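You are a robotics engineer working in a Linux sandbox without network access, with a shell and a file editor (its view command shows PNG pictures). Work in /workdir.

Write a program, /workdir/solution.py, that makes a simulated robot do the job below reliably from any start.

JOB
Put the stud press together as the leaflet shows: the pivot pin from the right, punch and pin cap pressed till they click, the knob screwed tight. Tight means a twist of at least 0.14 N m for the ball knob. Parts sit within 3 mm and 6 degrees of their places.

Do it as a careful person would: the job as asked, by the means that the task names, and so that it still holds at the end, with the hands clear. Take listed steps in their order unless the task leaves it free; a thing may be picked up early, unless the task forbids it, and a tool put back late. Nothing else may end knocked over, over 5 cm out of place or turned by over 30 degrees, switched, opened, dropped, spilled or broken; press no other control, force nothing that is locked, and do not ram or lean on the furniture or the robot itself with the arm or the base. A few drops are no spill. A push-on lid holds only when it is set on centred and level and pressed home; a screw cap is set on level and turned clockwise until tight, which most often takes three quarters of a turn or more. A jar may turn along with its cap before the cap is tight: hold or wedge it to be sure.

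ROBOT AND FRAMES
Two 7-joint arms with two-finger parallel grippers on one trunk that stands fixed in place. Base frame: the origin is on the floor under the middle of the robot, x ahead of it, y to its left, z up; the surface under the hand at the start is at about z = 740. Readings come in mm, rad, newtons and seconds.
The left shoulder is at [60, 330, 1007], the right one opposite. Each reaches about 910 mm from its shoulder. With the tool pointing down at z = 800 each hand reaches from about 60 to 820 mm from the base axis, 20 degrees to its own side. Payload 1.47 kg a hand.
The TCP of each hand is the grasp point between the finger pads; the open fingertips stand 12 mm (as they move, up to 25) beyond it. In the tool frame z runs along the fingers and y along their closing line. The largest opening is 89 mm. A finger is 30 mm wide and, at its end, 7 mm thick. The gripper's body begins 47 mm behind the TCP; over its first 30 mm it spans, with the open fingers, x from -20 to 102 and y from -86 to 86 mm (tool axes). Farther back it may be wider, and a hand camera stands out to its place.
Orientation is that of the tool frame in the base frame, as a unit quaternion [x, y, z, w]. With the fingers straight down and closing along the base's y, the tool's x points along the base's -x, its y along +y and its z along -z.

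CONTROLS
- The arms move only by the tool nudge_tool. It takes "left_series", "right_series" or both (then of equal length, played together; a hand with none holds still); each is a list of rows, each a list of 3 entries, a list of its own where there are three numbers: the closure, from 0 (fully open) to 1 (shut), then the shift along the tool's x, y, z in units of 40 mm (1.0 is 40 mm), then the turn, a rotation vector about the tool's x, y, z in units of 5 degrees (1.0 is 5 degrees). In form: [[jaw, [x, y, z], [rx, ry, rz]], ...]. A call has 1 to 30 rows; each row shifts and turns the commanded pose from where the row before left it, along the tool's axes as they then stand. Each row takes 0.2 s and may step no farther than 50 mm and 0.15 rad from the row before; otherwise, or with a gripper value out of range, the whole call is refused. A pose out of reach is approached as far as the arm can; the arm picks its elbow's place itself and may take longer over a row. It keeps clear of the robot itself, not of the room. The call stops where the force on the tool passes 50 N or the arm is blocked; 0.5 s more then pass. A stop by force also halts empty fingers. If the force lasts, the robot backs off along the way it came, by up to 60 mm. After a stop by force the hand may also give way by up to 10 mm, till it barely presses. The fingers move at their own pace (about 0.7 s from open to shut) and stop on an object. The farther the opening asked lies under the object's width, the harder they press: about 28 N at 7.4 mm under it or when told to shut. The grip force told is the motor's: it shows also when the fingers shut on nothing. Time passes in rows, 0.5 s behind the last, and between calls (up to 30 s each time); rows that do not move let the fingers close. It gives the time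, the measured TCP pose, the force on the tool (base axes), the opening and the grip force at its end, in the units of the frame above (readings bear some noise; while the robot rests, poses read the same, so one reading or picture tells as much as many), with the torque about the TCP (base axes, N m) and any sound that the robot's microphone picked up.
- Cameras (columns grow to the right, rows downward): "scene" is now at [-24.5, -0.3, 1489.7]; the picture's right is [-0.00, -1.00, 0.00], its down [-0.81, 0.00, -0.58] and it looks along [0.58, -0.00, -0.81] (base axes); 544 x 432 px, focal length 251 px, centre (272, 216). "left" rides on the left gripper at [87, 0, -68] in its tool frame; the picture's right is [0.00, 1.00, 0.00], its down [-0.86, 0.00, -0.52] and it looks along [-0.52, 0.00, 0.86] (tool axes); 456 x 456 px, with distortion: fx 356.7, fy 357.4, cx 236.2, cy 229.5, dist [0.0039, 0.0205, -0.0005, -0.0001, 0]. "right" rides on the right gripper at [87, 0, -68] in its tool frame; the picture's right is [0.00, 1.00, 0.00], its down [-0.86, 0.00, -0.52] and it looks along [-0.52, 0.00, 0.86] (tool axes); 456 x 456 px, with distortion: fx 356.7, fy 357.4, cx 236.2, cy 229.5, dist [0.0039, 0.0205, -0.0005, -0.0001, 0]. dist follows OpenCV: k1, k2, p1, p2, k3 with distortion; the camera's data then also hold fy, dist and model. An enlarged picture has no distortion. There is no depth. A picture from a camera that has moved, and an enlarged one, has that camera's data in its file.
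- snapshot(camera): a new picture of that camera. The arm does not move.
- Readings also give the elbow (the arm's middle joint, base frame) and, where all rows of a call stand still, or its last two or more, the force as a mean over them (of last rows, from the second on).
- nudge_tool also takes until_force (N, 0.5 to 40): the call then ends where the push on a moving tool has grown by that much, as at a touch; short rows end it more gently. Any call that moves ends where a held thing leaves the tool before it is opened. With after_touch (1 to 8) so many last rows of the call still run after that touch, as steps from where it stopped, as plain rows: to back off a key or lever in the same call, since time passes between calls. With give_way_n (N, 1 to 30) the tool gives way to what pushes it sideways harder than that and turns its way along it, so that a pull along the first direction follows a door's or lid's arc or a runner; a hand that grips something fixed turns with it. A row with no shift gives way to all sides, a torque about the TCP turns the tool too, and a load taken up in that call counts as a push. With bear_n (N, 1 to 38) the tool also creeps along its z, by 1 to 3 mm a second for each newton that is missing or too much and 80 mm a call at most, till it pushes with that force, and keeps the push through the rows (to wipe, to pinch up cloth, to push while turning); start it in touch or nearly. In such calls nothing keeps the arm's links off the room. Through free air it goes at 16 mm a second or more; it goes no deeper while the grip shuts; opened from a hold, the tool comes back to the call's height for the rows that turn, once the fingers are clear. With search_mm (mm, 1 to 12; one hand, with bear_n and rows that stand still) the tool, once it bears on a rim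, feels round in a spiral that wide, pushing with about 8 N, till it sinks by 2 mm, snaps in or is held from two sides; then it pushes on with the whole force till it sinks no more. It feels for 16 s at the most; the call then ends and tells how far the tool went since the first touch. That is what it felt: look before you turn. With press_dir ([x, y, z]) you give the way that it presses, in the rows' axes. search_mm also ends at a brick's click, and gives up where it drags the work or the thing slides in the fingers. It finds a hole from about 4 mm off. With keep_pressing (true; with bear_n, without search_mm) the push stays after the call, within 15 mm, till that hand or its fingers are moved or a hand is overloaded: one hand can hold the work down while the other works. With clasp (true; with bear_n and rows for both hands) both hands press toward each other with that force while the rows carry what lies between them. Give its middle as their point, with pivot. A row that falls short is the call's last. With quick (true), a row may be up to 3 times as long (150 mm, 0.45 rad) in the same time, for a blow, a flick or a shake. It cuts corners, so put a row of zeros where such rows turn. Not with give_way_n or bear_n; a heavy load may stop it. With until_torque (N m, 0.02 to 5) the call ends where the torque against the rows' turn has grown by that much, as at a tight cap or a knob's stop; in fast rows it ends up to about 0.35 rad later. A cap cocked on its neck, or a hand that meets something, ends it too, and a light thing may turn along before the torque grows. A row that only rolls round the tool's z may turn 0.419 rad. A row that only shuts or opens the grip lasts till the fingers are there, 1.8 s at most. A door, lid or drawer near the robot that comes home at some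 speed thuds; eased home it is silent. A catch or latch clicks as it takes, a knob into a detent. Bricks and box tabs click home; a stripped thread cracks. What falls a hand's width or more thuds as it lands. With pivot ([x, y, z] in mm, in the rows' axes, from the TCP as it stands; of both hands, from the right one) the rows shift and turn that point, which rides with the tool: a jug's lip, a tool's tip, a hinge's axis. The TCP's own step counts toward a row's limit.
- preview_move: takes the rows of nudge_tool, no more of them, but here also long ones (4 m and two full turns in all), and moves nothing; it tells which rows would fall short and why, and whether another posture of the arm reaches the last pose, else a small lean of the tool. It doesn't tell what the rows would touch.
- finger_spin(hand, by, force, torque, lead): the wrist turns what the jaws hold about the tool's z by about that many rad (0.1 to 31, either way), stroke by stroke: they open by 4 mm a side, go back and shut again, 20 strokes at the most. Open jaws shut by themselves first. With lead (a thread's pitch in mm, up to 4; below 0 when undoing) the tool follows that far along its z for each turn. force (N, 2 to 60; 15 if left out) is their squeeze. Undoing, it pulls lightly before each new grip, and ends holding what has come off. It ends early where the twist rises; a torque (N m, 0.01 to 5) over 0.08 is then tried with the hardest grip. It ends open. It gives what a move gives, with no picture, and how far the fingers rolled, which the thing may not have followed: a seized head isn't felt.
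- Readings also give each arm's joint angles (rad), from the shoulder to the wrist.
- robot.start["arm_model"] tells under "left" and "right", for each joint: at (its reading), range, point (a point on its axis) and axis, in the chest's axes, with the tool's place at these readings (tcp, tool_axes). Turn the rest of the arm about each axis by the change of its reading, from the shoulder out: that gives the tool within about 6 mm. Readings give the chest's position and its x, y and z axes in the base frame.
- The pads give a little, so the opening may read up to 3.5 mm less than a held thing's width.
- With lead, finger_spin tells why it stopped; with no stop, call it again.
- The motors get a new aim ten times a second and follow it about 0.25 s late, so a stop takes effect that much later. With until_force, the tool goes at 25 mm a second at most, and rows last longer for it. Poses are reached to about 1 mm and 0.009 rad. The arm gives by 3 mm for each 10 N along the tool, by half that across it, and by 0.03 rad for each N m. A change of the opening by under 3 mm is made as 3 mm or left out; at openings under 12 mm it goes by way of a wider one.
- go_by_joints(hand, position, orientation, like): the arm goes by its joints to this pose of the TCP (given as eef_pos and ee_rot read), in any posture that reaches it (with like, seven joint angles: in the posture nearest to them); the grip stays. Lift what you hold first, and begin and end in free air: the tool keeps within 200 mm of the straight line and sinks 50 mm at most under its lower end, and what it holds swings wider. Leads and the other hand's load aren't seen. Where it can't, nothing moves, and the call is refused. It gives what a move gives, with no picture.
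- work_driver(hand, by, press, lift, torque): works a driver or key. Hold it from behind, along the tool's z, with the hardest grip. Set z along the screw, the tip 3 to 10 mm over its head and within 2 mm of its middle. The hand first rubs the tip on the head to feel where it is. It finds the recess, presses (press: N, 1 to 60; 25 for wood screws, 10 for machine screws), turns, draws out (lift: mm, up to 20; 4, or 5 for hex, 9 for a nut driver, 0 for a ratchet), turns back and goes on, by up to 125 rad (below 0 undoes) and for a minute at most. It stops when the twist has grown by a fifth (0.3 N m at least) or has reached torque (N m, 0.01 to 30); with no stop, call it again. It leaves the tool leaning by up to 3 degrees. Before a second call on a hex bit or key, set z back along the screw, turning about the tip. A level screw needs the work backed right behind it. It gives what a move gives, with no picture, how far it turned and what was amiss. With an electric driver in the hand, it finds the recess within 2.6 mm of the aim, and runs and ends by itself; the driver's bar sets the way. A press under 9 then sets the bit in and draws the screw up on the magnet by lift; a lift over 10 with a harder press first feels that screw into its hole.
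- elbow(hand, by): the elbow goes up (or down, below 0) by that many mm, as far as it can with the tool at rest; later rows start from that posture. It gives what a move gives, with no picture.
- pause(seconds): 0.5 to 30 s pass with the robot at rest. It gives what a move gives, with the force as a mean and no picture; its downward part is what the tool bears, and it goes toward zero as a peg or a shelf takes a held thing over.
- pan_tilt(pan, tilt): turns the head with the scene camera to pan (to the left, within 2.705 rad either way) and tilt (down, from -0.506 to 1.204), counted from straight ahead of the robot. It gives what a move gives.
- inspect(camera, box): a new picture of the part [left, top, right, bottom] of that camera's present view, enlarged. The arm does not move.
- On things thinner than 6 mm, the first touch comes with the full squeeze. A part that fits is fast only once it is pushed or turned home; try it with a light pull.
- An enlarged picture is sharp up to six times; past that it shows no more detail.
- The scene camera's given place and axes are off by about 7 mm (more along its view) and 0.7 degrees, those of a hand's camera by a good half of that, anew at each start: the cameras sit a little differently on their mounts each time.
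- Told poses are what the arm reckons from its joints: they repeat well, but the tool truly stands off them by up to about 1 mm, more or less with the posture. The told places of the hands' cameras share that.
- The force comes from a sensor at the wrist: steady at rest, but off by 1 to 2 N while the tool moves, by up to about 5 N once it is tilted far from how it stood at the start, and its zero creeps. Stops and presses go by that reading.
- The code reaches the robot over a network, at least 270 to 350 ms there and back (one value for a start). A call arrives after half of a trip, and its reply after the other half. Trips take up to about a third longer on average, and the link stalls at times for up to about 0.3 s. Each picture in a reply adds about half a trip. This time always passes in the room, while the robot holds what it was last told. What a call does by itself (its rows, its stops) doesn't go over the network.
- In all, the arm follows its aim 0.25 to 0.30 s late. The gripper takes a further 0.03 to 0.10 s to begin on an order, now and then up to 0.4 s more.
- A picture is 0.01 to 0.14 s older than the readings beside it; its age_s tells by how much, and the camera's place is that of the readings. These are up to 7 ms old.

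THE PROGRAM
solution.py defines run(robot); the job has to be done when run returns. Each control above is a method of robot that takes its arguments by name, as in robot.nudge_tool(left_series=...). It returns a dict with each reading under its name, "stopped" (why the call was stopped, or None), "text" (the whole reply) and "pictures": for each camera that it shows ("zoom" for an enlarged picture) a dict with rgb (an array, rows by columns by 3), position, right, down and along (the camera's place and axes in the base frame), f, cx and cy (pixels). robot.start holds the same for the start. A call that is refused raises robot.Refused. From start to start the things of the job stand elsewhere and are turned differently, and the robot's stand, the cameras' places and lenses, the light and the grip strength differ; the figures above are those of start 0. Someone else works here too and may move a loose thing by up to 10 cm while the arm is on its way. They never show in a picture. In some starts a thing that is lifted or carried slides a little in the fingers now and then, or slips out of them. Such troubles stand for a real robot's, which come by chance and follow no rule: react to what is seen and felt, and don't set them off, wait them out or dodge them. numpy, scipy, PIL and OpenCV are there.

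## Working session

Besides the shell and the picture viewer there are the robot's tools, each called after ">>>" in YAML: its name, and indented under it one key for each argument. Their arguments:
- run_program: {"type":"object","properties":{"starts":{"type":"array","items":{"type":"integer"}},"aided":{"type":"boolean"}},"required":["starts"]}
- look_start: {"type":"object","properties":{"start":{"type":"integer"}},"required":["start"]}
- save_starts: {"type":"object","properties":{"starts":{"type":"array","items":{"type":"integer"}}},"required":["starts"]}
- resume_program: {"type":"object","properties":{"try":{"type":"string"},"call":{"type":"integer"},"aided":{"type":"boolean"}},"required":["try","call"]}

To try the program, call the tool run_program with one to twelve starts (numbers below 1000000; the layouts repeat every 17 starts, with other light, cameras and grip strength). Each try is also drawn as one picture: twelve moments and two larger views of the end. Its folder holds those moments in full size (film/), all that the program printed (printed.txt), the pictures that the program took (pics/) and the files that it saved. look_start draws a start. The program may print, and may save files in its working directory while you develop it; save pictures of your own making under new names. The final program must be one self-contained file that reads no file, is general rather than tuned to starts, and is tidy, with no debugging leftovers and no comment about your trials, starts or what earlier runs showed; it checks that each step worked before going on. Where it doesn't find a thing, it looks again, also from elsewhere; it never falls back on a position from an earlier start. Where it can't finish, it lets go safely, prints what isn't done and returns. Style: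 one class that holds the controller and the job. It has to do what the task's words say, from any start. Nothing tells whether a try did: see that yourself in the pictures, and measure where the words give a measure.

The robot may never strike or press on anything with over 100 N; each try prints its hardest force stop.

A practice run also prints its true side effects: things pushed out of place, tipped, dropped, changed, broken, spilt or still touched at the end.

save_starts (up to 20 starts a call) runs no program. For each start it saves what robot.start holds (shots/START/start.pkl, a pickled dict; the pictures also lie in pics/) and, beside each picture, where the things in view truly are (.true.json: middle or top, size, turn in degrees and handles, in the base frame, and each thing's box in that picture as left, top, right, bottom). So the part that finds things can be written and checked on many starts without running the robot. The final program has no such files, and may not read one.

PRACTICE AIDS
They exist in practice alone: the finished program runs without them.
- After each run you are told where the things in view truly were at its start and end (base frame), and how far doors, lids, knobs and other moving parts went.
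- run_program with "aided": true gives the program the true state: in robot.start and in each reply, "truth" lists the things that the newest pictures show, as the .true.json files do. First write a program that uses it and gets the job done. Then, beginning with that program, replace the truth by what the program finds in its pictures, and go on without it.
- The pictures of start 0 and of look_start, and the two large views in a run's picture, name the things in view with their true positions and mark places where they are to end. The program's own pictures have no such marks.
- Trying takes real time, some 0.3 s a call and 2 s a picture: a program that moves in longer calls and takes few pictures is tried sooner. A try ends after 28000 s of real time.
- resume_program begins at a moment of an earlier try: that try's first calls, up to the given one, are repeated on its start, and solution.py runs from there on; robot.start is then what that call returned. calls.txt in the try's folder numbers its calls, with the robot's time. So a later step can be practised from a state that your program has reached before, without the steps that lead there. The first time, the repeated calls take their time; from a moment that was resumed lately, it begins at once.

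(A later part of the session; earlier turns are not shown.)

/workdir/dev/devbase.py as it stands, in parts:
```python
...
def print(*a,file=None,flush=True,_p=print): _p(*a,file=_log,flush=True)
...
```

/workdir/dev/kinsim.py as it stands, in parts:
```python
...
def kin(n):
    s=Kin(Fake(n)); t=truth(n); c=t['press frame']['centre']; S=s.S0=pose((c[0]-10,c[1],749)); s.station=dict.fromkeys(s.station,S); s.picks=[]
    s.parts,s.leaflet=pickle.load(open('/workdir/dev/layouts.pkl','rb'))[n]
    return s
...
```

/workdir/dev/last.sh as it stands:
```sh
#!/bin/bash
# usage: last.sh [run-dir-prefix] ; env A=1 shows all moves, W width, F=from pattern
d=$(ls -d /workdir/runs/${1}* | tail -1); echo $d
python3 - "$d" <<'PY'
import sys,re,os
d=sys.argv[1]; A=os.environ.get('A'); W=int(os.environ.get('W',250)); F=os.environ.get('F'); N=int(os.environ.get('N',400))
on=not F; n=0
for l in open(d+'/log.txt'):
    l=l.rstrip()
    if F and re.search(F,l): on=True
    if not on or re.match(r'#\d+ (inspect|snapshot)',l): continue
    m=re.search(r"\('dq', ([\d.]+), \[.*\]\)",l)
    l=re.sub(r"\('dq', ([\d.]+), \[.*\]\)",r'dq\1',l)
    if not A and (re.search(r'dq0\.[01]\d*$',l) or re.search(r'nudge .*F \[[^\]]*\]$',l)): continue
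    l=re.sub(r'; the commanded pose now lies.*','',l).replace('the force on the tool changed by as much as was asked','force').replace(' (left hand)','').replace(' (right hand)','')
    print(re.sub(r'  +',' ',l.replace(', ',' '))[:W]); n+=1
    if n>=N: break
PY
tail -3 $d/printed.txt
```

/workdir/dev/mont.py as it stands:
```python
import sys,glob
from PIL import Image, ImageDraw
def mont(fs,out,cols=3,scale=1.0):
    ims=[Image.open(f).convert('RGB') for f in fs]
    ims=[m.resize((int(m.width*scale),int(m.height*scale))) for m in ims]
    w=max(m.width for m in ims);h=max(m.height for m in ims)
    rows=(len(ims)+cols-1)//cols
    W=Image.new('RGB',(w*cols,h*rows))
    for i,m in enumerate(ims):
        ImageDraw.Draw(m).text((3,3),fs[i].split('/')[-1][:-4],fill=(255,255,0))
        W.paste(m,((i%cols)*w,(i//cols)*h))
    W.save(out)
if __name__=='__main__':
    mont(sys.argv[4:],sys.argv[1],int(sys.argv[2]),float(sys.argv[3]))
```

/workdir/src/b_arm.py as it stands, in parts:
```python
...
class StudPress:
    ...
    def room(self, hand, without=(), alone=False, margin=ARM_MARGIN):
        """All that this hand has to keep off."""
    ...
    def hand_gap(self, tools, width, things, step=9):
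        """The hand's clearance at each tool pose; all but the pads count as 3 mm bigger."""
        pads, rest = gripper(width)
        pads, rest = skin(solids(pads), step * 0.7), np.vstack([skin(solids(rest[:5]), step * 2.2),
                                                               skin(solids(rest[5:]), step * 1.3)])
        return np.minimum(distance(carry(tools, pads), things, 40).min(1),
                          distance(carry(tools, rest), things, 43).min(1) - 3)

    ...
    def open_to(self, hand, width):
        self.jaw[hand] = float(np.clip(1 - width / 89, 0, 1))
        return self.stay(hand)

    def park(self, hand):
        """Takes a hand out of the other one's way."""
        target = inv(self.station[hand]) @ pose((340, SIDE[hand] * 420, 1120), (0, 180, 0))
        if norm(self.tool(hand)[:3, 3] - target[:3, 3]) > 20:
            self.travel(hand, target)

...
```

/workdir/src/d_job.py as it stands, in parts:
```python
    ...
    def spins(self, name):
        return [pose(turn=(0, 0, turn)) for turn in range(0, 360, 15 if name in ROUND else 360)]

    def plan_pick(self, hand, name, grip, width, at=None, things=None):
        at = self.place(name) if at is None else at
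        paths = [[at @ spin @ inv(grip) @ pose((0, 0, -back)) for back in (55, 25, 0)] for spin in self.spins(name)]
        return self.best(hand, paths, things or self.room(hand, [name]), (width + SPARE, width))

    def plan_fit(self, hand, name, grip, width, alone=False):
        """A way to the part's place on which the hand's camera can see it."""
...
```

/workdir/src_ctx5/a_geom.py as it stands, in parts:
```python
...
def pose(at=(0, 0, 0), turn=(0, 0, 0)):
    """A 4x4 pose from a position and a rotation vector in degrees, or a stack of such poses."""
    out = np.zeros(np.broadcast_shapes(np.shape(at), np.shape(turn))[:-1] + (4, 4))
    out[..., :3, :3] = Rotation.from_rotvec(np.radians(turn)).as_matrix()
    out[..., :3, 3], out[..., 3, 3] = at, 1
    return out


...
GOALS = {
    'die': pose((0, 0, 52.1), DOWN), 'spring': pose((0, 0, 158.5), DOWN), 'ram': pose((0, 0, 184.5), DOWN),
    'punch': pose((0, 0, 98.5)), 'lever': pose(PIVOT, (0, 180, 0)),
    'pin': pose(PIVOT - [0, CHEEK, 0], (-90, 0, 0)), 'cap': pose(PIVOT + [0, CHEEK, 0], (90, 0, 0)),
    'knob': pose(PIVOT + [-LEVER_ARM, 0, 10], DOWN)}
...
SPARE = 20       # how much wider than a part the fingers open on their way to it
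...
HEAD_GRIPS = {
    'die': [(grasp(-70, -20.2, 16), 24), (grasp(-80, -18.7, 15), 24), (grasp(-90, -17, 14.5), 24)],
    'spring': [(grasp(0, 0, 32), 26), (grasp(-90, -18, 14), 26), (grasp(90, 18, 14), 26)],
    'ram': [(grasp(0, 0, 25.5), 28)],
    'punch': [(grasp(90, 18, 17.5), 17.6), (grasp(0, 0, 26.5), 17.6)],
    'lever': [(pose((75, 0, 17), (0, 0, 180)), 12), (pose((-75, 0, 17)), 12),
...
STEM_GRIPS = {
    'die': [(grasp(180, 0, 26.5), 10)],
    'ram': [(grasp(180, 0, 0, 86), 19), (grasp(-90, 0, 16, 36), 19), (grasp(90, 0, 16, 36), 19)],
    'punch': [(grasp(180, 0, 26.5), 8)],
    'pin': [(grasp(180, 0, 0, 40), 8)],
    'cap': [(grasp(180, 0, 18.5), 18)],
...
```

>>> run_program:
  starts: [16,10,4]
  aided: true

```text
start 16: the program crashed; ended at 538 s after 283 calls; force stops 0; side effects: none; picture: runs/037_start16/film.png
truly, at the start (base frame, mm): cup die middle [400.0, -185.0, 791.0], turned -90.0 degrees; return spring middle [333.0, 228.0, 762.0], turned -100.0 degrees; press ram middle [484.0, 196.0, 797.0], turned 158.0 degrees; press lever middle [426.0, -105.0, 765.0], turned -90.0 degrees; pivot pin middle [510.0, -185.0, 777.0], turned 90.0 degrees; stud punch middle [455.0, -185.0, 792.0], turned -90.0 degrees; pin cap middle [396.0, 224.0, 756.0], turned -143.0 degrees; ball knob middle [406.0, 158.0, 768.0], turned -155.0 degrees; press frame middle [430.0, 10.0, 857.0], turned -90.0 degrees; press board middle [425.0, 10.0, 765.0], turned -90.0 degrees; folded teal t-shirt middle [435.0, 386.0, 770.0], turned -89.0 degrees; folded teal t-shirt middle [441.0, 391.0, 750.0], turned -91.0 degrees; yellow t-shirt middle [360.0, -377.0, 766.0], its own corners (two of the hem, then the upper outer ends) [[416.0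, -332.0, 760.0], [413.0, -364.0, 745.0], [357.0, -349.0, 745.0], [414.0, -481.0, 745.0]], the middle of its top edge [326.0, -393.0, 748.0], 23% lying open; stud press leaflet middle [697.0, 270.0, 873.0], turned -88.0 degrees
truly, at the end (base frame, mm): cup die middle [419.0, 12.0, 801.0], turned -61.0 degrees; return spring middle [420.0, 12.0, 920.0], turned 75.0 degrees; press ram middle [419.0, 12.0, 895.0], turned 62.0 degrees; press lever middle [437.0, -104.0, 765.0], turned -84.0 degrees; pivot pin middle [510.0, -185.0, 777.0], turned 90.0 degrees; pin cap middle [396.0, 224.0, 756.0], turned -143.0 degrees; ball knob middle [406.0, 158.0, 768.0], turned -155.0 degrees; press board middle [425.0, 10.0, 765.0], turned -90.0 degrees; press frame middle [429.0, 12.0, 857.0], turned -91.0 degrees; yellow t-shirt middle [360.0, -377.0, 766.0], its own corners (two of the hem, then the upper outer ends) [[416.0, -332.0, 760.0], [413.0, -364.0, 745.0], [357.0, -349.0, 745.0], [414.0, -481.0, 745.0]], the middle of its top edge [326.0, -393.0, 748.0], 23% lying open; shirt tray middle [470.0, -385.0, 760.0], turned -90.0 degrees; red t-shirt middle [585.0, -378.0, 767.0], its own corners (two of the hem, then the upper outer ends) [[674.0, -358.0, 746.0], [604.0, -299.0, 759.0], [530.0, -290.0, 755.0], [620.0, -479.0, 745.0]], the middle of its top edge [478.0, -345.0, 758.0], 24% lying open; address label middle [533.0, -635.0, 815.0], turned -90.0 degrees
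truly, parts that move: brown mailer left inner wall turns from 90 (shut) to 0 (open) degrees: 0 at the start, 0 to 0 on the way, 0 at the end
Traceback (most recent call last):
  File "solution.py", line 1517, in run
    s.set_up(); s.survey(); steps(s); s.clear()
                            ~~~~~^^^
  File "solution.py", line 1511, in steps
    elif strict: s.clear(); getattr(s,'fit_'+name)()
                            ~~~~~~~~~~~~~~~~~~~~~~^^
  File "solution.py", line 1342, in fit_lever
    hand, ahead, focus = self.fetch('lever', ['left']), np.array([1.0, 0, 0]), ((20, 0, 0), 60)
                         ~~~~~~~~~~^^^^^^^^^^^^^^^^^^^
  File "solution.py", line 1212, in fetch
    self.slide(hand, pose(UP * 55) @ self.tool(hand))
    ~~~~~~~~~~^^^^^^^^^^^^^^^^^^^^^^^^^^^^^^^^^^^^^^^
  File "solution.py", line 681, in slide
    return not any(self.nudge(hand, rows[i:i + 30], **options)['stopped'] for i in range(0, count, 30))
               ~~~^^^^^^^^^^^^^^^^^^^^^^^^^^^^^^^^^^^^^^^^^^^^^^^^^^^^^^^^^^^^^^^^^^^^^^^^^^^^^^^^^^^^^
  File "solution.py", line 681, in <genexpr>
    return not any(self.nudge(hand, rows[i:i + 30], **options)['stopped'] for i in range(0, count, 30))
                   ~~~~~~~~~~^^^^^^^^^^^^^^^^^^^^^^^^^^^^^^^^^
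  File "solution.py", line 669, in nudge
    self.check_hold(hand)
    ~~~~~~~~~~~~~~~^^^^^^
  File "solution.py", line 689, in check_hold
    raise RuntimeError(f'the {self.held.pop(hand)[0]} slipped out')
RuntimeError: the lever slipped out

start 10: the program crashed; ended at 848 s after 394 calls; force stops 0; side effects: none; picture: runs/037_start10/film.png
truly, at the start (base frame, mm): cup die middle [450.0, -185.0, 791.0], turned -90.0 degrees; return spring middle [502.0, 187.0, 762.0], turned 178.0 degrees; press ram middle [385.0, 115.0, 797.0], turned 103.0 degrees; press lever middle [476.0, -105.0, 765.0], turned -90.0 degrees; pivot pin middle [560.0, -185.0, 777.0], turned 90.0 degrees; stud punch middle [505.0, -185.0, 792.0], turned -90.0 degrees; pin cap middle [458.0, 190.0, 756.0], turned -12.0 degrees; ball knob middle [468.0, 122.0, 768.0], turned 131.0 degrees; press frame middle [480.0, 10.0, 857.0], turned -90.0 degrees; press board middle [475.0, 10.0, 765.0], turned -90.0 degrees; folded teal t-shirt middle [485.0, 386.0, 770.0], turned -89.0 degrees; yellow t-shirt middle [410.0, -377.0, 766.0], its own corners (two of the hem, then the upper outer ends) [[466.0, -332.0, 760.0], [463.0, -364.0, 745.0], [407.0, -349.0, 745.0], [464.0, -481.0, 745.0]], the middle of its top edge [376.0, -393.0, 748.0], 23% lying open; folded teal t-shirt middle [491.0, 391.0, 750.0], turned -91.0 degrees
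truly, at the end (base frame, mm): return spring middle [470.0, 10.0, 920.0], turned 137.0 degrees; press ram middle [469.0, 10.0, 895.0], turned 12.0 degrees; press lever middle [424.0, 14.0, 958.0], turned -92.0 degrees; pin cap middle [508.0, 33.0, 954.0], turned -1.0 degrees; ball knob middle [342.0, 17.0, 980.0], turned 137.0 degrees; press frame middle [480.0, 10.0, 857.0], turned -90.0 degrees; press board middle [475.0, 10.0, 765.0], turned -90.0 degrees; yellow t-shirt middle [410.0, -377.0, 766.0], its own corners (two of the hem, then the upper outer ends) [[466.0, -332.0, 760.0], [463.0, -364.0, 745.0], [407.0, -349.0, 745.0], [464.0, -481.0, 745.0]], the middle of its top edge [376.0, -393.0, 748.0], 23% lying open; shirt tray middle [520.0, -385.0, 760.0], turned -90.0 degrees
truly, parts that move: brown mailer left inner wall turns from 90 (shut) to 0 (open) degrees: 0 at the start, 0 to 0 on the way, 0 at the end; brown mailer left wall top turns from 90 (shut) to 0 (open) degrees: 0 at the start, 0 to 0 on the way, 0 at the end; brown mailer left front ear turns from 90 (shut) to 0 (open) degrees: -0 at the start, -0 to -0 on the way, -0 at the end
Traceback (most recent call last):
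  File "solution.py", line 1517, in run
    s.set_up(); s.survey(); steps(s); s.clear()
                            ~~~~~^^^
  File "solution.py", line 1511, in steps
    elif strict: s.clear(); getattr(s,'fit_'+name)()
                            ~~~~~~~~~~~~~~~~~~~~~~^^
  File "solution.py", line 1405, in fit_knob
    self.check('knob')
    ~~~~~~~~~~^^^^^^^^
  File "solution.py", line 1293, in check
    raise RuntimeError(f"the {name} doesn't sit right")
RuntimeError: the knob doesn't sit right

start 4: the program ran to its end; ended at 872 s after 414 calls; force stops 0; side effects: none; picture: runs/037_start4/film.png
truly, at the start (base frame, mm): cup die middle [400.0, -135.0, 791.0], turned -90.0 degrees; return spring middle [301.0, 283.0, 762.0], turned -23.0 degrees; press ram middle [539.0, 207.0, 797.0], turned -136.0 degrees; press lever middle [427.0, -55.0, 765.0], turned -90.0 degrees; pivot pin middle [510.0, -135.0, 777.0], turned 90.0 degrees; stud punch middle [455.0, -135.0, 792.0], turned -90.0 degrees; pin cap middle [415.0, 288.0, 756.0], turned 16.0 degrees; ball knob middle [432.0, 239.0, 768.0], turned 162.0 degrees; press frame middle [430.0, 60.0, 857.0], turned -90.0 degrees; press board middle [425.0, 60.0, 765.0], turned -90.0 degrees; folded teal t-shirt middle [435.0, 436.0, 770.0], turned -89.0 degrees; folded teal t-shirt middle [441.0, 442.0, 750.0], turned -91.0 degrees; yellow t-shirt middle [360.0, -327.0, 766.0], its own corners (two of the hem, then the upper outer ends) [[416.0, -282.0, 760.0], [414.0, -314.0, 745.0], [357.0, -299.0, 745.0], [414.0, -431.0, 745.0]], the middle of its top edge [326.0, -343.0, 748.0], 23% lying open; stud press leaflet middle [765.0, 311.0, 873.0], turned -98.0 degrees; shirt tray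 middle [470.0, -335.0, 760.0], turned -90.0 degrees
truly, at the end (base frame, mm): press ram middle [420.0, 59.0, 895.0], turned -123.0 degrees; press lever middle [374.0, 61.0, 958.0], turned -91.0 degrees; pivot pin middle [458.0, 58.0, 954.0], turned 0.0 degrees; pin cap middle [458.0, 82.0, 954.0], turned 0.0 degrees; ball knob middle [292.0, 63.0, 980.0], turned -165.0 degrees; folded teal t-shirt middle [435.0, 436.0, 770.0], turned -89.0 degrees; yellow t-shirt middle [360.0, -327.0, 766.0], its own corners (two of the hem, then the upper outer ends) [[416.0, -282.0, 760.0], [414.0, -314.0, 745.0], [357.0, -299.0, 745.0], [414.0, -431.0, 745.0]], the middle of its top edge [326.0, -343.0, 748.0], 23% lying open; folded teal t-shirt middle [441.0, 442.0, 750.0], turned -91.0 degrees; address label middle [533.0, -585.0, 815.0], turned -90.0 degrees; shirt tray middle [470.0, -335.0, 760.0], turned -90.0 degrees; brown mailer left inner wall middle [365.0, -631.0, 741.0], turned to 0.0 degrees (shut 90.0, open 0.0); red t-shirt middle [585.0, -327.0, 767.0], its own corners (two of the hem, then the upper outer ends) [[675.0, -308.0, 746.0], [604.0, -249.0, 759.0], [530.0, -240.0, 755.0], [621.0, -429.0, 745.0]], the middle of its top edge [478.0, -295.0, 758.0], 24% lying open
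truly, parts that move: brown mailer left inner wall turns from 90 (shut) to 0 (open) degrees: 0 at the start, 0 to 0 on the way, 0 at the end; brown mailer left wall top turns from 90 (shut) to 0 (open) degrees: 0 at the start, 0 to 0 on the way, 0 at the end
```

```bash
cd /workdir; F="===== lever" W=260 dev/last.sh 037_start4 | grep -v "go_by" | sed "s/{'until_force': \([0-9.]*\)}/uf\1/; s/stopped in row/st/"
```

```text
/workdir/runs/037_start4
===== lever 721
 M24 lever l at [90.2 -115.4 10.7] ax [0.001 -0.011 -1.0] d [0.3 -0.5 -0.0] 0.1 r-f 0.4 ev [0.48] sh [0.83] ('true' [6.0 -115.0 16.0] 0)
#255 t489 nudge l [14.9 -114.6 27.7] w 31.7 F [0.4 0.9 0.2] uf7
 M25 lever srl at [38.5 0.9 254.4] ax [0.003 -0.024 -1.0] d [0.6 1.5 -0.6] 1.4 r-f 0.6 ev [0.03 0.22 0.21] sh [0.88 0.92 0.69] ('true' [-46.0 1.0 260.0] 0)
 M26 lever srl at [37.8 -0.1 234.8] ax [-0.0 0.016 -1.0] d [0.5 0.4 0.4] 1.0 r-f 1.0 ev [0.04 0.18 0.21] sh [0.9 0.89 0.69] ('true' [-46.0 -1.0 241.0] 1)
 M27 lever srl at [5.7 0.1 207.5] ax [-0.007 0.006 -1.0] d [0.4 0.2 -0.2] 0.3 r-f 0.6 ev [0.08 0.15 0.19] sh [0.9 0.89 0.74] ('true' [-79.0 -1.0 214.0] 1)
#275 t521 nudge l [-38.1 -2.4 225.2] w 12.2 F [0.5 0.9 -1.4] uf2.5
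 M28 lever srl at [40.1 0.0 208.1] ax [0.003 0.004 -1.0] d [1.6 -0.3 0.0] 0.3 r-f 0.3 ev [0.12 0.12 0.16] sh [0.9 0.96 0.88] ('true' [-47.0 -1.0 213.0] 0)
 M29 lever srl at [38.6 -0.4 204.6] ax [0.004 0.002 -1.0] d [0.3 -0.1 0.2] 0.1 r-f 0.4 ev [0.08 0.11 0.19] sh [0.91 0.96 0.76] ('true' [-48.0 -1.0 210.0] 0)
CHECKPOINT lever 282
===== pin 818
 M30 pin r at [89.6 -194.3 41.2] ax [0.002 0.005 -1.0] d [-0.4 0.7 0.0] 0.3 r-f 0.1 ev [0.34] sh [0.97] ('true' [90.0 -195.0 28.0] 180)
#288 t540 nudge r [89.7 -194.1 67.6] w 40.0 F [-0.2 0.0 0.3] uf7
 M31 pin srl at [37.0 -80.7 205.2] ax [0.025 1.0 0.002] d [-0.6 0.0 0.4] 1.5 r-f 0.3 ev [0.13 0.39 -0.0] sh [0.68 0.78 0.4] ('true' [37.0 -68.0 205.0] 90)
 M32 pin srl at [37.2 -60.3 204.9] ax [-0.014 1.0 0.002] d [-0.3 -0.3 -0.0] 0.7 r-f 0.1 ev [0.05 0.45 0.18] sh [0.6 0.82 0.7] ('true' [37.0 -47.0 204.0] 90)
#303 t561 nudge r [38.7 -71.3 204.3] w 19.8 F [0.6 2.7 1.6] uf2.5 st 12: force
#306 t566 nudge r [39.8 -62.1 204.7] w 19.8 F [-0.3 2.1 1.3] uf2.5 st 10: force
#309 t574 nudge r [39.4 -41.1 204.7] w 19.8 F [1.4 2.0 2.0] uf2.5 st 18: force
 M33 pin srl at [38.1 -14.6 205.1] ax [-0.01 1.0 0.004] d [0.2 0.0 0.3] 0.6 r-f 0.5 ev [-0.03 0.19 0.19] sh [0.71 0.97 0.46] ('true' [38.0 -2.0 205.0] 90)
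 M34 lever srl at [38.1 0.7 205.1] ax [0.015 0.005 -1.0] d [0.3 0.5 -1.0] 0.9 r-f 0.4 ev [0.32 0.11 0.38] sh [0.82 0.96 0.78] ('true' [-46.0 0.0 209.0] 1)
CHECKPOINT pin 319
===== cap 960
 M35 cap l at [-4.9 227.0 0.0] ax [-0.0 -0.003 -1.0] d [-0.1 -0.9 0.0] 0.2 r-f 0.1 ev [0.62] sh [0.92] ('true' [-5.0 228.0 7.0] 0)
#327 t603 nudge l [-5.5 227.0 30.8] w 38.4 F [0.5 0.5 0.3] uf7
 M36 cap srl at [37.9 52.3 205.5] ax [-0.006 -1.0 -0.015] d [0.4 1.7 1.3] 0.6 r-f 0.6 ev [0.15 0.16 0.52] sh [0.57 0.82 0.69] ('true' [38.0 60.0 205.0] 90)
 M37 cap srl at [37.4 30.7 204.8] ax [-0.001 -1.0 -0.001] d [0.0 0.4 0.0] 0.3 r-f 0.3 ev [-0.15 0.17 0.49] sh [0.44 0.79 0.75] ('true' [37.0 38.0 204.0] 91)
#347 t636 nudge r [38.6 -53.1 205.2] w 0.0 F [0.1 2.3 2.0] uf2.5 st 6: force
#348 t640 nudge l [37.7 44.6 203.2] w 17.6 F [-0.0 1.9 0.1] uf3 st 13: force
#354 t649 nudge l [38.4 52.1 203.9] w 0.0 F [-0.1 2.7 -0.3] uf2.5
#356 t652 nudge l [38.5 51.7 203.6] w 0.0 F [-3.4 12.3 -0.4] heard: snap
#356 t652 nudge r [39.5 -53.8 204.5] w 0.0 F [-2.1 -6.6 3.0] heard: snap
 M38 cap srl at [37.6 14.9 205.0] ax [0.001 -1.0 0.005] d [-0.2 0.3 0.0] 0.3 r-f 0.6 ev [0.26 0.0 0.43] sh [0.62 0.0 0.98] ('true' [38.0 22.0 205.0] 90)
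 M39 pin srl at [37.6 -14.8 205.3] ax [-0.003 1.0 0.008] d [-0.3 -0.2 0.4] 0.5 r-f 0.2 ev [0.15 0.19 0.0] sh [0.85 0.91 0.0] ('true' [38.0 -2.0 205.0] 90)
CHECKPOINT cap 363
===== knob 1086
 M40 knob l at [12.0 178.1 -0.0] ax [0.004 -0.003 -1.0] d [-0.4 -0.7 -0.0] 0.3 r-f 0.2 ev [0.71] sh [0.9] ('true' [12.0 179.0 19.0] 0)
#373 t681 nudge l [11.4 178.2 36.3] w 54.4 F [0.4 1.1 0.4] uf7
 M41 lever srl at [37.6 -2.2 204.6] ax [0.01 -0.01 -1.0] d [-0.4 -2.2 -0.1] 0.9 r-f 1.9 ev [0.08 -0.04 -0.04] sh [0.67 0.34 0.62] ('true' [-46.0 0.0 209.0] 1)
 M42 knob srl at [-128.3 -0.9 253.4] ax [0.007 0.003 -1.0] d [-1.2 -1.1 0.7] 0.3 r-f 0.8 ev [-0.0 0.22 0.56] sh [0.56 0.71 0.8] ('true' [-129.0 0.0 273.0] 0)
 M43 lever srl at [37.6 -2.7 203.8] ax [0.005 -0.009 -1.0] d [-0.4 -2.5 -0.4] 1.0 r-f 2.1 ev [0.06 -0.04 -0.04] sh [0.66 0.43 0.6] ('true' [-46.0 0.0 209.0] 1)
 M44 knob srl at [-127.4 0.4 230.2] ax [0.0 0.005 -1.0] d [0.3 0.3 -0.2] 0.2 r-f 0.1 ev [-0.0 0.26 0.6] sh [0.55 0.8 0.76] ('true' [-128.0 1.0 250.0] 0)
#394 t710 nudge l [-126.1 0.7 254.9] w 32.6 F [0.2 0.8 0.8] uf5 st 7: force
 M45 knob srl at [-126.9 0.2 219.1] ax [0.023 0.008 -1.0] d [-0.5 0.2 0.8] 1.0 r-f 0.3 ev [-0.02 0.29 0.54] sh [0.5 0.82 0.81] ('true' [-128.0 1.0 238.0] 1)
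#398 t780 finge l [-126.4 2.4 257.3] w 48.6 F [0.7 0.7 0.1] {'by': 20 'force': 20 'torque': 0.2 'lead': 1.25} fingers rolled: 20.001 | strokes: 7
#399 t842 finge l [-127.6 2.5 261.4] w 49.3 F [0.5 0.8 0.1] {'by': 20 'force': 20 'torque': 0.2 'lead': 1.25} fingers rolled: 16.406 | strokes: 6
#400 t858 finge l [-128.0 3.1 274.0] w 0.0 F [0.2 0.7 1.4] {'by': 20 'force': 20 'torque': 0.2 'lead': 1.25} fingers rolled: 0.0 | strokes: 0 | stopped: the grip shut on nothing
 M46 knob srl at [-127.4 2.5 211.8] ax [0.025 0.008 -1.0] d [-0.9 2.0 -0.8] 1.5 r-f 0.3 ev [0.19 0.45 0.47] sh [0.7 0.8 0.76] ('true' [-128.0 3.0 231.0] 1)
CHECKPOINT knob 405
```

View /workdir/runs/037_start4/film.png

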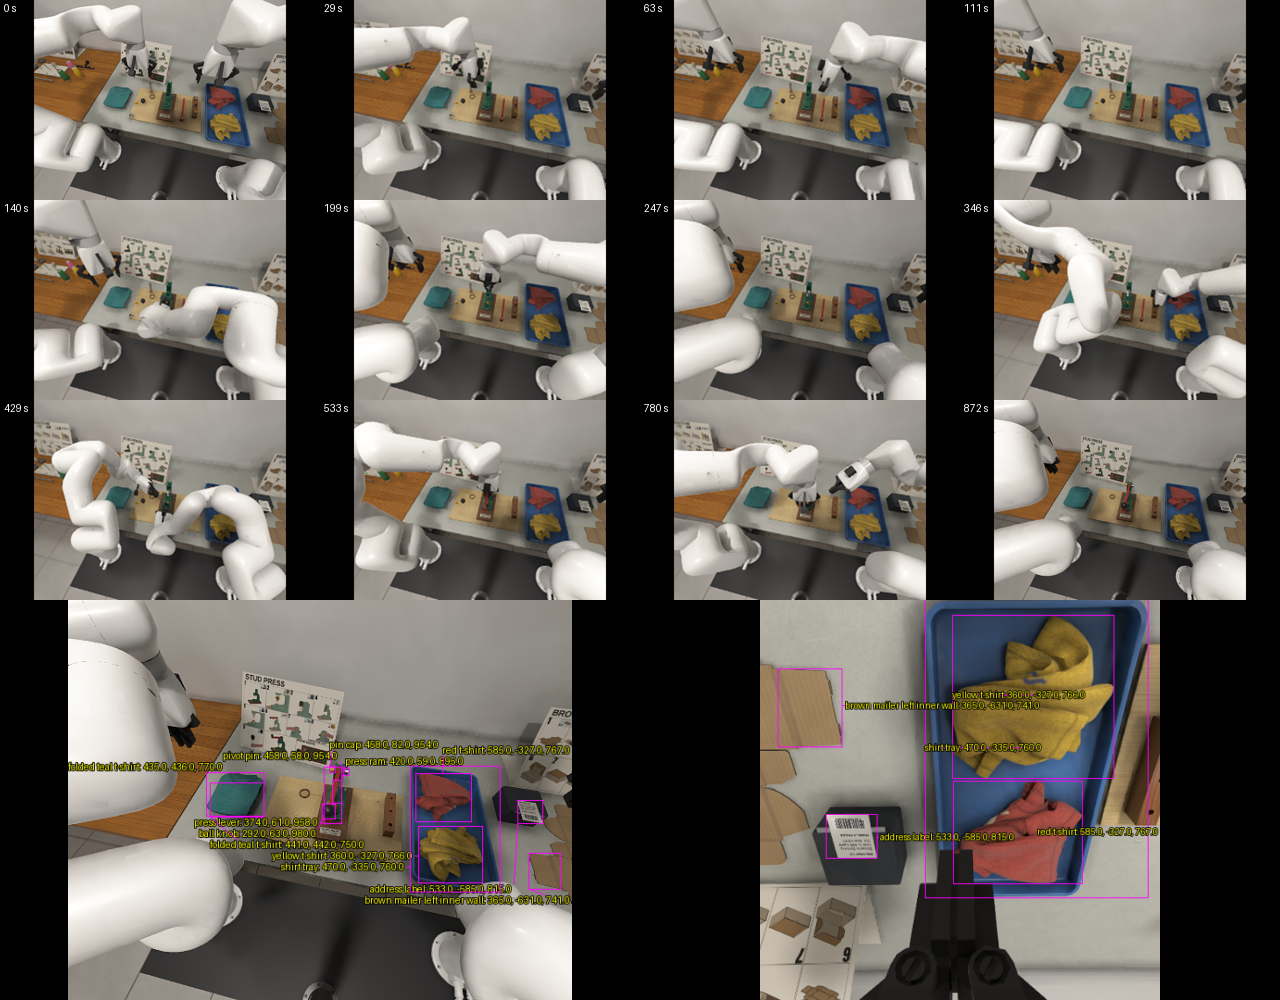

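```bash
cd /workdir && cat > dev/l.sh <<'EOF'
#!/bin/bash
# compact log: l.sh run from [to]
F="$2" W=${W:-230} /workdir/dev/last.sh $1 | grep -v "go_by.*dq[0-9.]*$" | sed "s/{'until_force': \([0-9.]*\)}/uf\1/; s/stopped in row/st/; s/ r-f [0-9.]*//; s/nudge //; s/: force$//" | awk -v to="${3:-NEVER}" 'NR>2 && $0 ~ to {exit} {print}'
EOF
chmod +x dev/l.sh; dev/l.sh 037_start10 "===== lever" | grep -v "^ M.*\(lever\|pin\|cap\)"; grep -n finger runs/037_start10/calls.txt | cut -c1-400; A=1 dev/l.sh 037_start16 "===== lever"
```

```text
/workdir/runs/037_start10
===== lever 708
#247 t468 l [14.9 -114.2 27.3] w 31.6 F [0.1 0.3 -0.2] uf7
#267 t500 l [-37.2 -1.8 227.9] w 12.0 F [-0.4 -0.1 -1.1] uf2.5
CHECKPOINT lever 274
===== pin 815
#280 t520 r [90.3 -195.4 67.7] w 40.0 F [0.7 0.2 0.6] uf7
#294 t544 r [37.3 -47.3 205.7] w 19.6 F [1.9 -1.0 -0.5] uf2.5
#295 t546 r [37.5 -46.3 205.2] w 19.6 F [1.4 -1.0 0.3] uf2.5 st 3
CHECKPOINT pin 305
===== cap 942
#313 t577 l [-12.3 180.5 31.6] w 38.4 F [-0.1 -0.0 0.3] uf7
#332 t609 r [38.8 -53.2 205.1] w 0.0 F [0.7 -0.9 1.1] uf2.5 st 6
#333 t612 l [36.0 51.7 204.5] w 18.0 F [-0.5 -0.5 1.0] uf3 st 8
#335 t615 l [35.7 45.0 205.1] w 18.0 F [-0.3 0.1 0.5] uf3 st 8
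#341 t625 l [37.7 53.4 205.5] w 0.0 F [0.0 0.1 0.9] uf2.5 st 6
#344 t628 l [38.0 52.9 204.6] w 0.0 F [-5.3 13.8 3.1] heard: snap
#344 t628 r [39.5 -53.9 203.6] w 0.0 F [-5.2 -13.9 3.2] heard: snap
CHECKPOINT cap 351
===== knob 1068
 M40 knob l at [-2.0 112.0 -0.0] ax [-0.0 0.007 -1.0] d [-0.1 0.1 -0.0] 0.4 ev [0.69] sh [0.92] ('true' [-2.0 112.0 19.0] 0)
#359 t656 l [-2.2 111.4 36.9] w 54.0 F [0.1 0.1 0.1] uf7
 M42 knob srl at [-127.4 1.5 253.8] ax [0.001 -0.005 -1.0] d [-0.4 1.4 0.8] 0.4 ev [0.01 0.23 0.58] sh [0.7 0.55 0.81] ('true' [-128.0 1.0 273.0] 0)
 M44 knob srl at [-126.2 -0.9 229.8] ax [0.0 -0.001 -1.0] d [0.1 0.1 -0.3] 0.2 ev [0.02 0.22 0.51] sh [0.6 0.61 0.8] ('true' [-126.0 -1.0 249.0] 0)
#383 t690 l [-127.1 -2.4 256.6] w 33.2 F [-2.4 -0.3 -0.8] uf5 st 6
 M45 knob srl at [-127.4 -0.7 220.4] ax [0.007 0.003 -1.0] d [-0.0 -0.0 0.3] 0.8 ev [0.01 0.18 0.52] sh [0.6 0.6 0.79] ('true' [-128.0 -1.0 240.0] 1)
#387 t758 finge l [-126.5 -0.2 258.0] w 48.8 F [0.1 -0.2 0.2] {'by': 20 'force': 20 'torque': 0.2 'lead': 1.25} fingers rolled: 20.001 | strokes: 7
#388 t820 finge l [-128.2 2.2 258.8] w 48.8 F [0.1 -0.2 0.5] {'by': 20 'force': 20 'torque': 0.2 'lead': 1.25} fingers rolled: 16.581 | strokes: 6
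#389 t843 finge l [-128.0 3.1 258.5] w 49.6 F [0.1 -0.1 0.3] {'by': 20 'force': 20 'torque': 0.2 'lead': 1.25} fingers rolled: 1.082 | strokes: 3 | stopped: the twist at the wrist rose to the torque asked for
 M46 knob srl at [-126.8 5.7 212.0] ax [0.036 0.013 -0.999] d [-1.2 5.6 0.0] 2.2 ev [-0.02 0.09 0.25] sh [0.52 0.42 0.56] ('true' [-128.0 7.0 231.0] 1)
  File "solution.py", line 1293, in check
    raise RuntimeError(f"the {name} doesn't sit right")
RuntimeError: the knob doesn't sit right
387:387 758.4 s finger_spin
388:388 820.2 s finger_spin
389:389 843.3 s finger_spin
/workdir/runs/037_start16
===== lever 782
#268 t519 l [-78.8 409.4 370.8] w 32.4 F [-0.2 -0.2 -0.0]
 M24 lever l at [89.4 -115.7 10.0] ax [-0.001 -0.0 -1.0] d [-0.4 -0.9 0.0] 0.1 ev [0.47] sh [0.85] ('true' [6.0 -115.0 16.0] 0)
#276 t532 l [14.4 -115.8 62.0] w 32.4 F [-0.2 -0.3 -0.2]
#277 t535 l [14.4 -115.9 26.7] w 32.4 F [-0.2 -0.1 0.1] uf7
#278 t536 l [14.3 -115.9 27.0] w 12.0 F [-0.3 -0.3 -0.0]
#279 t538 l [13.9 -115.9 82.2] w 0.0 F [-0.2 -0.2 -0.2] st 3: the held thing left the tool; the commanded pose is now the measured one
  File "solution.py", line 689, in check_hold
    raise RuntimeError(f'the {self.held.pop(hand)[0]} slipped out')
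RuntimeError: the lever slipped out
```

```bash
cd /workdir && for n in 4 10 16; do A=1 dev/l.sh 037_start$n "===== punch" "===== lever" | tail -14 | cut -c1-170; done
```

```text
#231 t446 l [-0.0 0.2 227.1] w 27.5 F [0.4 -0.6 -3.0]
#232 t448 r [-17.9 -0.1 84.3] w 17.3 F [-2.4 2.9 4.0] uf6
#233 t452 l [0.4 -0.1 213.0] w 27.5 F [0.1 0.0 0.6] uf4 st 12
#234 t453 l [-0.0 0.0 219.8] w 27.5 F [-0.3 0.7 -1.6]
#234 t453 r [-18.1 -0.6 80.9] w 17.3 F [-2.9 3.4 3.6]
#235 t454 l [0.7 -2.1 208.1] w 27.2 F [3.3 -4.4 -2.5] heard: snap
#235 t454 r [-18.3 -1.0 85.7] w 17.3 F [-5.8 -0.8 7.6] heard: snap
#236 t456 r [-18.1 -1.2 85.8] w 29.1 F [-2.4 3.5 3.7]
#237 t458 r [-47.4 -0.4 80.6] w 29.1 F [-2.3 3.4 3.6]
#238 t459 l [0.7 -1.3 207.8] w 27.2 F [1.5 -1.8 -1.4] uf4 st 1
#239 t460 l [0.7 -0.1 208.1] w 38.7 F [0.1 1.2 0.1]
#240 t462 l [0.9 -0.2 258.2] w 38.7 F [0.5 0.8 -0.1]
 M23 punch srl at [0.8 0.3 97.3] ax [-0.004 -0.01 1.0] d [0.9 0.3 -1.2] 0.6 ev [0.04 0.18 0.0] sh [0.87 0.91 0.0] ('true' [0.0 -1.0 96.0] 180)
CHECKPOINT punch 243
#222 t420 l [-0.8 -0.1 225.3] w 27.6 F [1.9 -3.3 -5.9]
#223 t422 r [-17.1 2.2 84.9] w 17.2 F [0.5 -0.2 0.3] uf6
#224 t425 l [0.0 -0.2 212.3] w 27.6 F [-0.4 0.6 2.9] uf4
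#225 t427 l [-0.9 -0.3 214.7] w 27.6 F [2.7 -2.3 -5.9]
#225 t427 r [-16.9 2.0 82.6] w 17.2 F [0.5 -0.1 0.7]
#226 t428 l [-0.5 -2.7 206.5] w 27.2 F [1.8 -4.2 -0.1] heard: snap
#226 t428 r [-17.6 0.8 86.0] w 17.2 F [-3.6 -3.8 2.8] heard: snap
#227 t430 r [-17.5 0.7 86.1] w 29.2 F [0.5 -0.7 0.9]
#228 t432 r [-46.3 9.6 84.4] w 29.2 F [0.4 -0.3 1.1]
#229 t433 l [-1.2 -0.9 204.8] w 27.2 F [-0.7 1.0 -2.7] uf4 st 1
#230 t435 l [-1.1 -1.0 205.3] w 38.8 F [-0.2 0.2 0.1]
#231 t437 l [-0.3 -0.1 255.2] w 38.8 F [-0.1 0.1 0.0]
 M23 punch srl at [-1.3 -1.4 97.1] ax [-0.005 -0.001 1.0] d [-1.3 -1.4 -1.4] 0.3 ev [0.04 0.3 0.0] sh [0.4 0.85 0.0] ('true' [-2.0 0.0 96.0] 180)
CHECKPOINT punch 234
#245 t479 r [0.4 -0.4 221.0] w 28.0 F [-0.2 0.6 -2.5] uf4 st 9
#246 t480 r [-0.5 -0.4 222.5] w 28.0 F [0.0 0.6 -2.3]
#247 t483 r [0.2 -0.3 212.8] w 28.0 F [-0.3 0.4 -1.3] uf4 st 8
#248 t484 l [-15.0 -10.0 80.0] w 17.2 F [1.1 0.9 -1.9]
#248 t484 r [0.3 -0.6 219.8] w 28.0 F [-0.1 0.6 -1.9]
#249 t486 l [-14.8 -8.6 84.4] w 17.2 F [-1.1 3.6 -1.1] heard: snap
#249 t486 r [-0.1 0.8 207.0] w 27.6 F [1.6 3.0 -3.7] heard: snap
#250 t487 l [-14.5 -9.7 82.6] w 29.2 F [1.0 1.1 -2.0]
#251 t488 l [-41.0 -24.6 82.0] w 29.2 F [1.2 1.0 -2.2]
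#252 t490 r [0.0 0.4 207.2] w 27.6 F [0.4 1.3 -1.9] uf4 st 1
#253 t491 r [0.0 0.4 207.4] w 40.0 F [-0.3 0.7 0.3]
#254 t493 r [-0.2 0.0 257.4] w 40.0 F [-0.4 0.6 0.2]
 M23 punch srl at [-0.8 1.3 97.9] ax [-0.003 -0.003 1.0] d [-0.8 1.3 -0.6] 0.2 ev [0.0 0.0 0.16] sh [0.0 0.0 0.9] ('true' [-1.0 2.0 96.0] 180)
CHECKPOINT punch 257
```

```bash
cd /workdir
cat > dev/diag.py <<'EOF'
import sys
exec(open('/workdir/dev/kinsim.py').read().split("V=False")[0]); V=False
ORDER=['die','spring','ram','punch','lever','pin','cap','knob']
for arg in sys.argv[1:]:
    n,name=arg.split(':'); s=kin(int(n))
    for h in s.hands: s.open_to(h,89); s.park(h)
    for k in ORDER[:ORDER.index(name)]: s.parts[k]=GOALS[k]
    at=s.parts[name]; print('==',n,name,at[:3,3].round(),'z',at[:3,2].round(2),'x',at[:3,0].round(2),'S',s.S0[:2,3], 'near',{k:v[:2,3].round().tolist() for k,v in s.parts.items() if k!=name and norm(v[:2,3]-at[:2,3])<100 and v[2,3]<60})
    for h in s.hands:
        out=[]
        for i,(grip,w) in enumerate(HEAD_GRIPS[name]+STEM_GRIPS.get(name,[])):
            things=s.room(h,[name],True)
            paths=np.array([[at@sp@inv(grip)@pose((0,0,-b)) for b in (55,25,0)] for sp in s.spins(name)])
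            g=np.min([s.hand_gap(paths.reshape(-1,4,4),ww,things) for ww in (w+SPARE,w)],0).reshape(len(paths),-1).min(1)
            p=s.plan_pick(h,name,grip,w,things=things).cost
            f=s.plan_fit(h,name,grip,w,True).cost if i<len(HEAD_GRIPS[name]) else np.nan
            out.append(f'{i}: gap {g.max():.1f}({(g>0.4).sum()}) pick {p:.1f} fit {f:.1f}')
        print(' ',h[0],' | '.join(out))
EOF
timeout 550 python3 dev/diag.py 0:spring 1:cap 2:lever 5:lever 3:punch 6:punch 7:punch 11:punch 14:punch 12:ram 13:die 15:lever
```

```text
== 0 spring [183. 103.   2.] z [ 0.99  0.1  -0.04] x [-0.1   0.99 -0.07] S [470. -40.] near {}
  l 0: gap -42.7(0) pick inf fit 1.4 | 1: gap -0.8(0) pick inf fit 1.9 | 2: gap -0.8(0) pick inf fit 3.0
  r 0: gap -42.7(0) pick inf fit 1.5 | 1: gap -0.8(0) pick inf fit 2.5 | 2: gap -0.8(0) pick inf fit 3.2
== 1 cap [-145.  159.  -10.] z [ 0. -0. -1.] x [1. 0. 0.] S [420.  10.] near {'knob': [-80.0, 167.0]}
  l 0: gap -2.7(0) pick inf fit 1.0 | 1: gap -2.7(0) pick inf fit 0.7 | 2: gap -40.0(0) pick inf fit 1.3 | 3: gap -41.0(0) pick inf fit 3.0 | 4: gap -48.1(0) pick inf fit nan
  r 0: gap -2.7(0) pick inf fit inf | 1: gap -2.7(0) pick inf fit inf | 2: gap -40.0(0) pick inf fit 1.0 | 3: gap -41.0(0) pick inf fit 3.3 | 4: gap -48.1(0) pick inf fit nan
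== 2 lever [ 163. -125.   10.] z [ 0.  0. -1.] x [-1.   -0.09 -0.  ] S [420.  10.] near {}
  l 0: gap -1.1(0) pick inf fit 0.5 | 1: gap -1.1(0) pick inf fit 0.2 | 2: gap -46.4(0) pick inf fit inf | 3: gap -46.4(0) pick inf fit 3.1
  r 0: gap -1.1(0) pick inf fit 0.5 | 1: gap -1.1(0) pick inf fit 0.3 | 2: gap -46.4(0) pick inf fit 3.1 | 3: gap -46.4(0) pick inf fit inf
== 5 lever [ 190. -150.   10.] z [ 0. -0. -1.] x [-0.96  0.28 -0.  ] S [520.  60.] near {}
  l 0: gap -0.8(0) pick inf fit 0.5 | 1: gap -0.8(0) pick inf fit 0.5 | 2: gap -46.4(0) pick inf fit inf | 3: gap -46.4(0) pick inf fit 2.7
  r 0: gap -0.8(0) pick inf fit 0.5 | 1: gap -0.8(0) pick inf fit 0.3 | 2: gap -46.4(0) pick inf fit 2.7 | 3: gap -46.4(0) pick inf fit inf
== 3 punch [  35. -195.   41.] z [ 0. -0. -1.] x [1. 0. 0.] S [470. -40.] near {'pin': [90.0, -195.0]}
  l 0: gap -43.8(0) pick inf fit 3.0 | 1: gap 1.8(24) pick inf fit inf | 2: gap -48.2(0) pick inf fit nan
  r 0: gap -43.8(0) pick inf fit 3.2 | 1: gap 1.8(24) pick 1.0 fit inf | 2: gap -48.2(0) pick inf fit nan
== 6 punch [  35. -195.   41.] z [ 0. -0. -1.] x [1. 0. 0.] S [470. -40.] near {'pin': [90.0, -195.0], 'lever': [90.0, -115.0]}
  l 0: gap -43.8(0) pick inf fit 3.0 | 1: gap 1.8(24) pick inf fit inf | 2: gap -48.2(0) pick inf fit nan
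  r 0: gap -43.8(0) pick inf fit 3.2 | 1: gap 1.8(24) pick 1.0 fit inf | 2: gap -48.2(0) pick inf fit nan
== 7 punch [  35. -195.   41.] z [ 0. -0. -1.] x [1. 0. 0.] S [520.  10.] near {'pin': [90.0, -195.0], 'lever': [90.0, -115.0]}
  l 0: gap -43.8(0) pick inf fit 3.0 | 1: gap 1.8(24) pick inf fit inf | 2: gap -48.2(0) pick inf fit nan
  r 0: gap -43.8(0) pick inf fit 2.5 | 1: gap 1.8(24) pick 1.0 fit inf | 2: gap -48.2(0) pick inf fit nan
== 11 punch [  35. -195.   41.] z [ 0. -0. -1.] x [1. 0. 0.] S [470. -40.] near {'pin': [90.0, -195.0], 'lever': [90.0, -115.0]}
  l 0: gap -43.8(0) pick inf fit 3.0 | 1: gap 1.8(24) pick inf fit inf | 2: gap -48.2(0) pick inf fit nan
  r 0: gap -43.8(0) pick inf fit 3.5 | 1: gap 1.8(24) pick 1.0 fit inf | 2: gap -48.2(0) pick inf fit nan
== 14 punch [  35. -195.   41.] z [ 0. -0. -1.] x [1. 0. 0.] S [520. -40.] near {'pin': [90.0, -195.0], 'lever': [90.0, -115.0]}
  l 0: gap -43.8(0) pick inf fit 2.8 | 1: gap 1.8(24) pick inf fit inf | 2: gap -48.2(0) pick inf fit nan
  r 0: gap -43.8(0) pick inf fit 2.8 | 1: gap 1.8(24) pick 1.0 fit inf | 2: gap -48.2(0) pick inf fit nan
== 12 ram [-244.   77.    4.] z [ 0.98 -0.17 -0.09] x [0.17 0.98 0.  ] S [470. -40.] near {}
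  l 0: gap -52.6(0) pick inf fit 1.0 | 1: gap -48.3(0) pick inf fit nan | 2: gap 0.2(0) pick inf fit nan | 3: gap 0.2(0) pick inf fit nan
  r 0: gap -52.6(0) pick inf fit 0.9 | 1: gap -48.3(0) pick inf fit nan | 2: gap 0.2(0) pick inf fit nan | 3: gap 0.2(0) pick inf fit nan
== 13 die [ -20. -195.   41.] z [ 0. -0. -1.] x [1. 0. 0.] S [470. -40.] near {'punch': [35.0, -195.0], 'ram': [-97.0, -144.0]}
  l 0: gap 1.5(1) pick inf fit 1.6 | 1: gap -4.6(0) pick inf fit 2.0 | 2: gap -8.2(0) pick inf fit 3.1 | 3: gap -48.3(0) pick inf fit nan
  r 0: gap 1.5(1) pick inf fit 1.9 | 1: gap -4.6(0) pick inf fit 2.5 | 2: gap -8.2(0) pick inf fit 3.3 | 3: gap -48.3(0) pick inf fit nan
== 15 lever [ -23. -119.   10.] z [ 0. -0. -1.] x [-0.99  0.1  -0.  ] S [470.  10.] near {}
  l 0: gap 2.4(1) pick 1.4 fit 0.5 | 1: gap 2.4(1) pick 1.2 fit 0.4 | 2: gap -46.4(0) pick inf fit inf | 3: gap -46.4(0) pick inf fit 2.7
  r 0: gap 2.4(1) pick 1.2 fit 0.5 | 1: gap 2.4(1) pick 0.9 fit 0.3 | 2: gap -46.4(0) pick inf fit 2.7 | 3: gap -46.4(0) pick inf fit inf
```

```bash
cd /workdir && python3 dev/mont.py /tmp/m.png 1 0.8 runs/037_start4/M41_lever.jpg runs/037_start4/M29_lever.jpg runs/037_start10/M46_knob.jpg
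```

```text
(no output)
```

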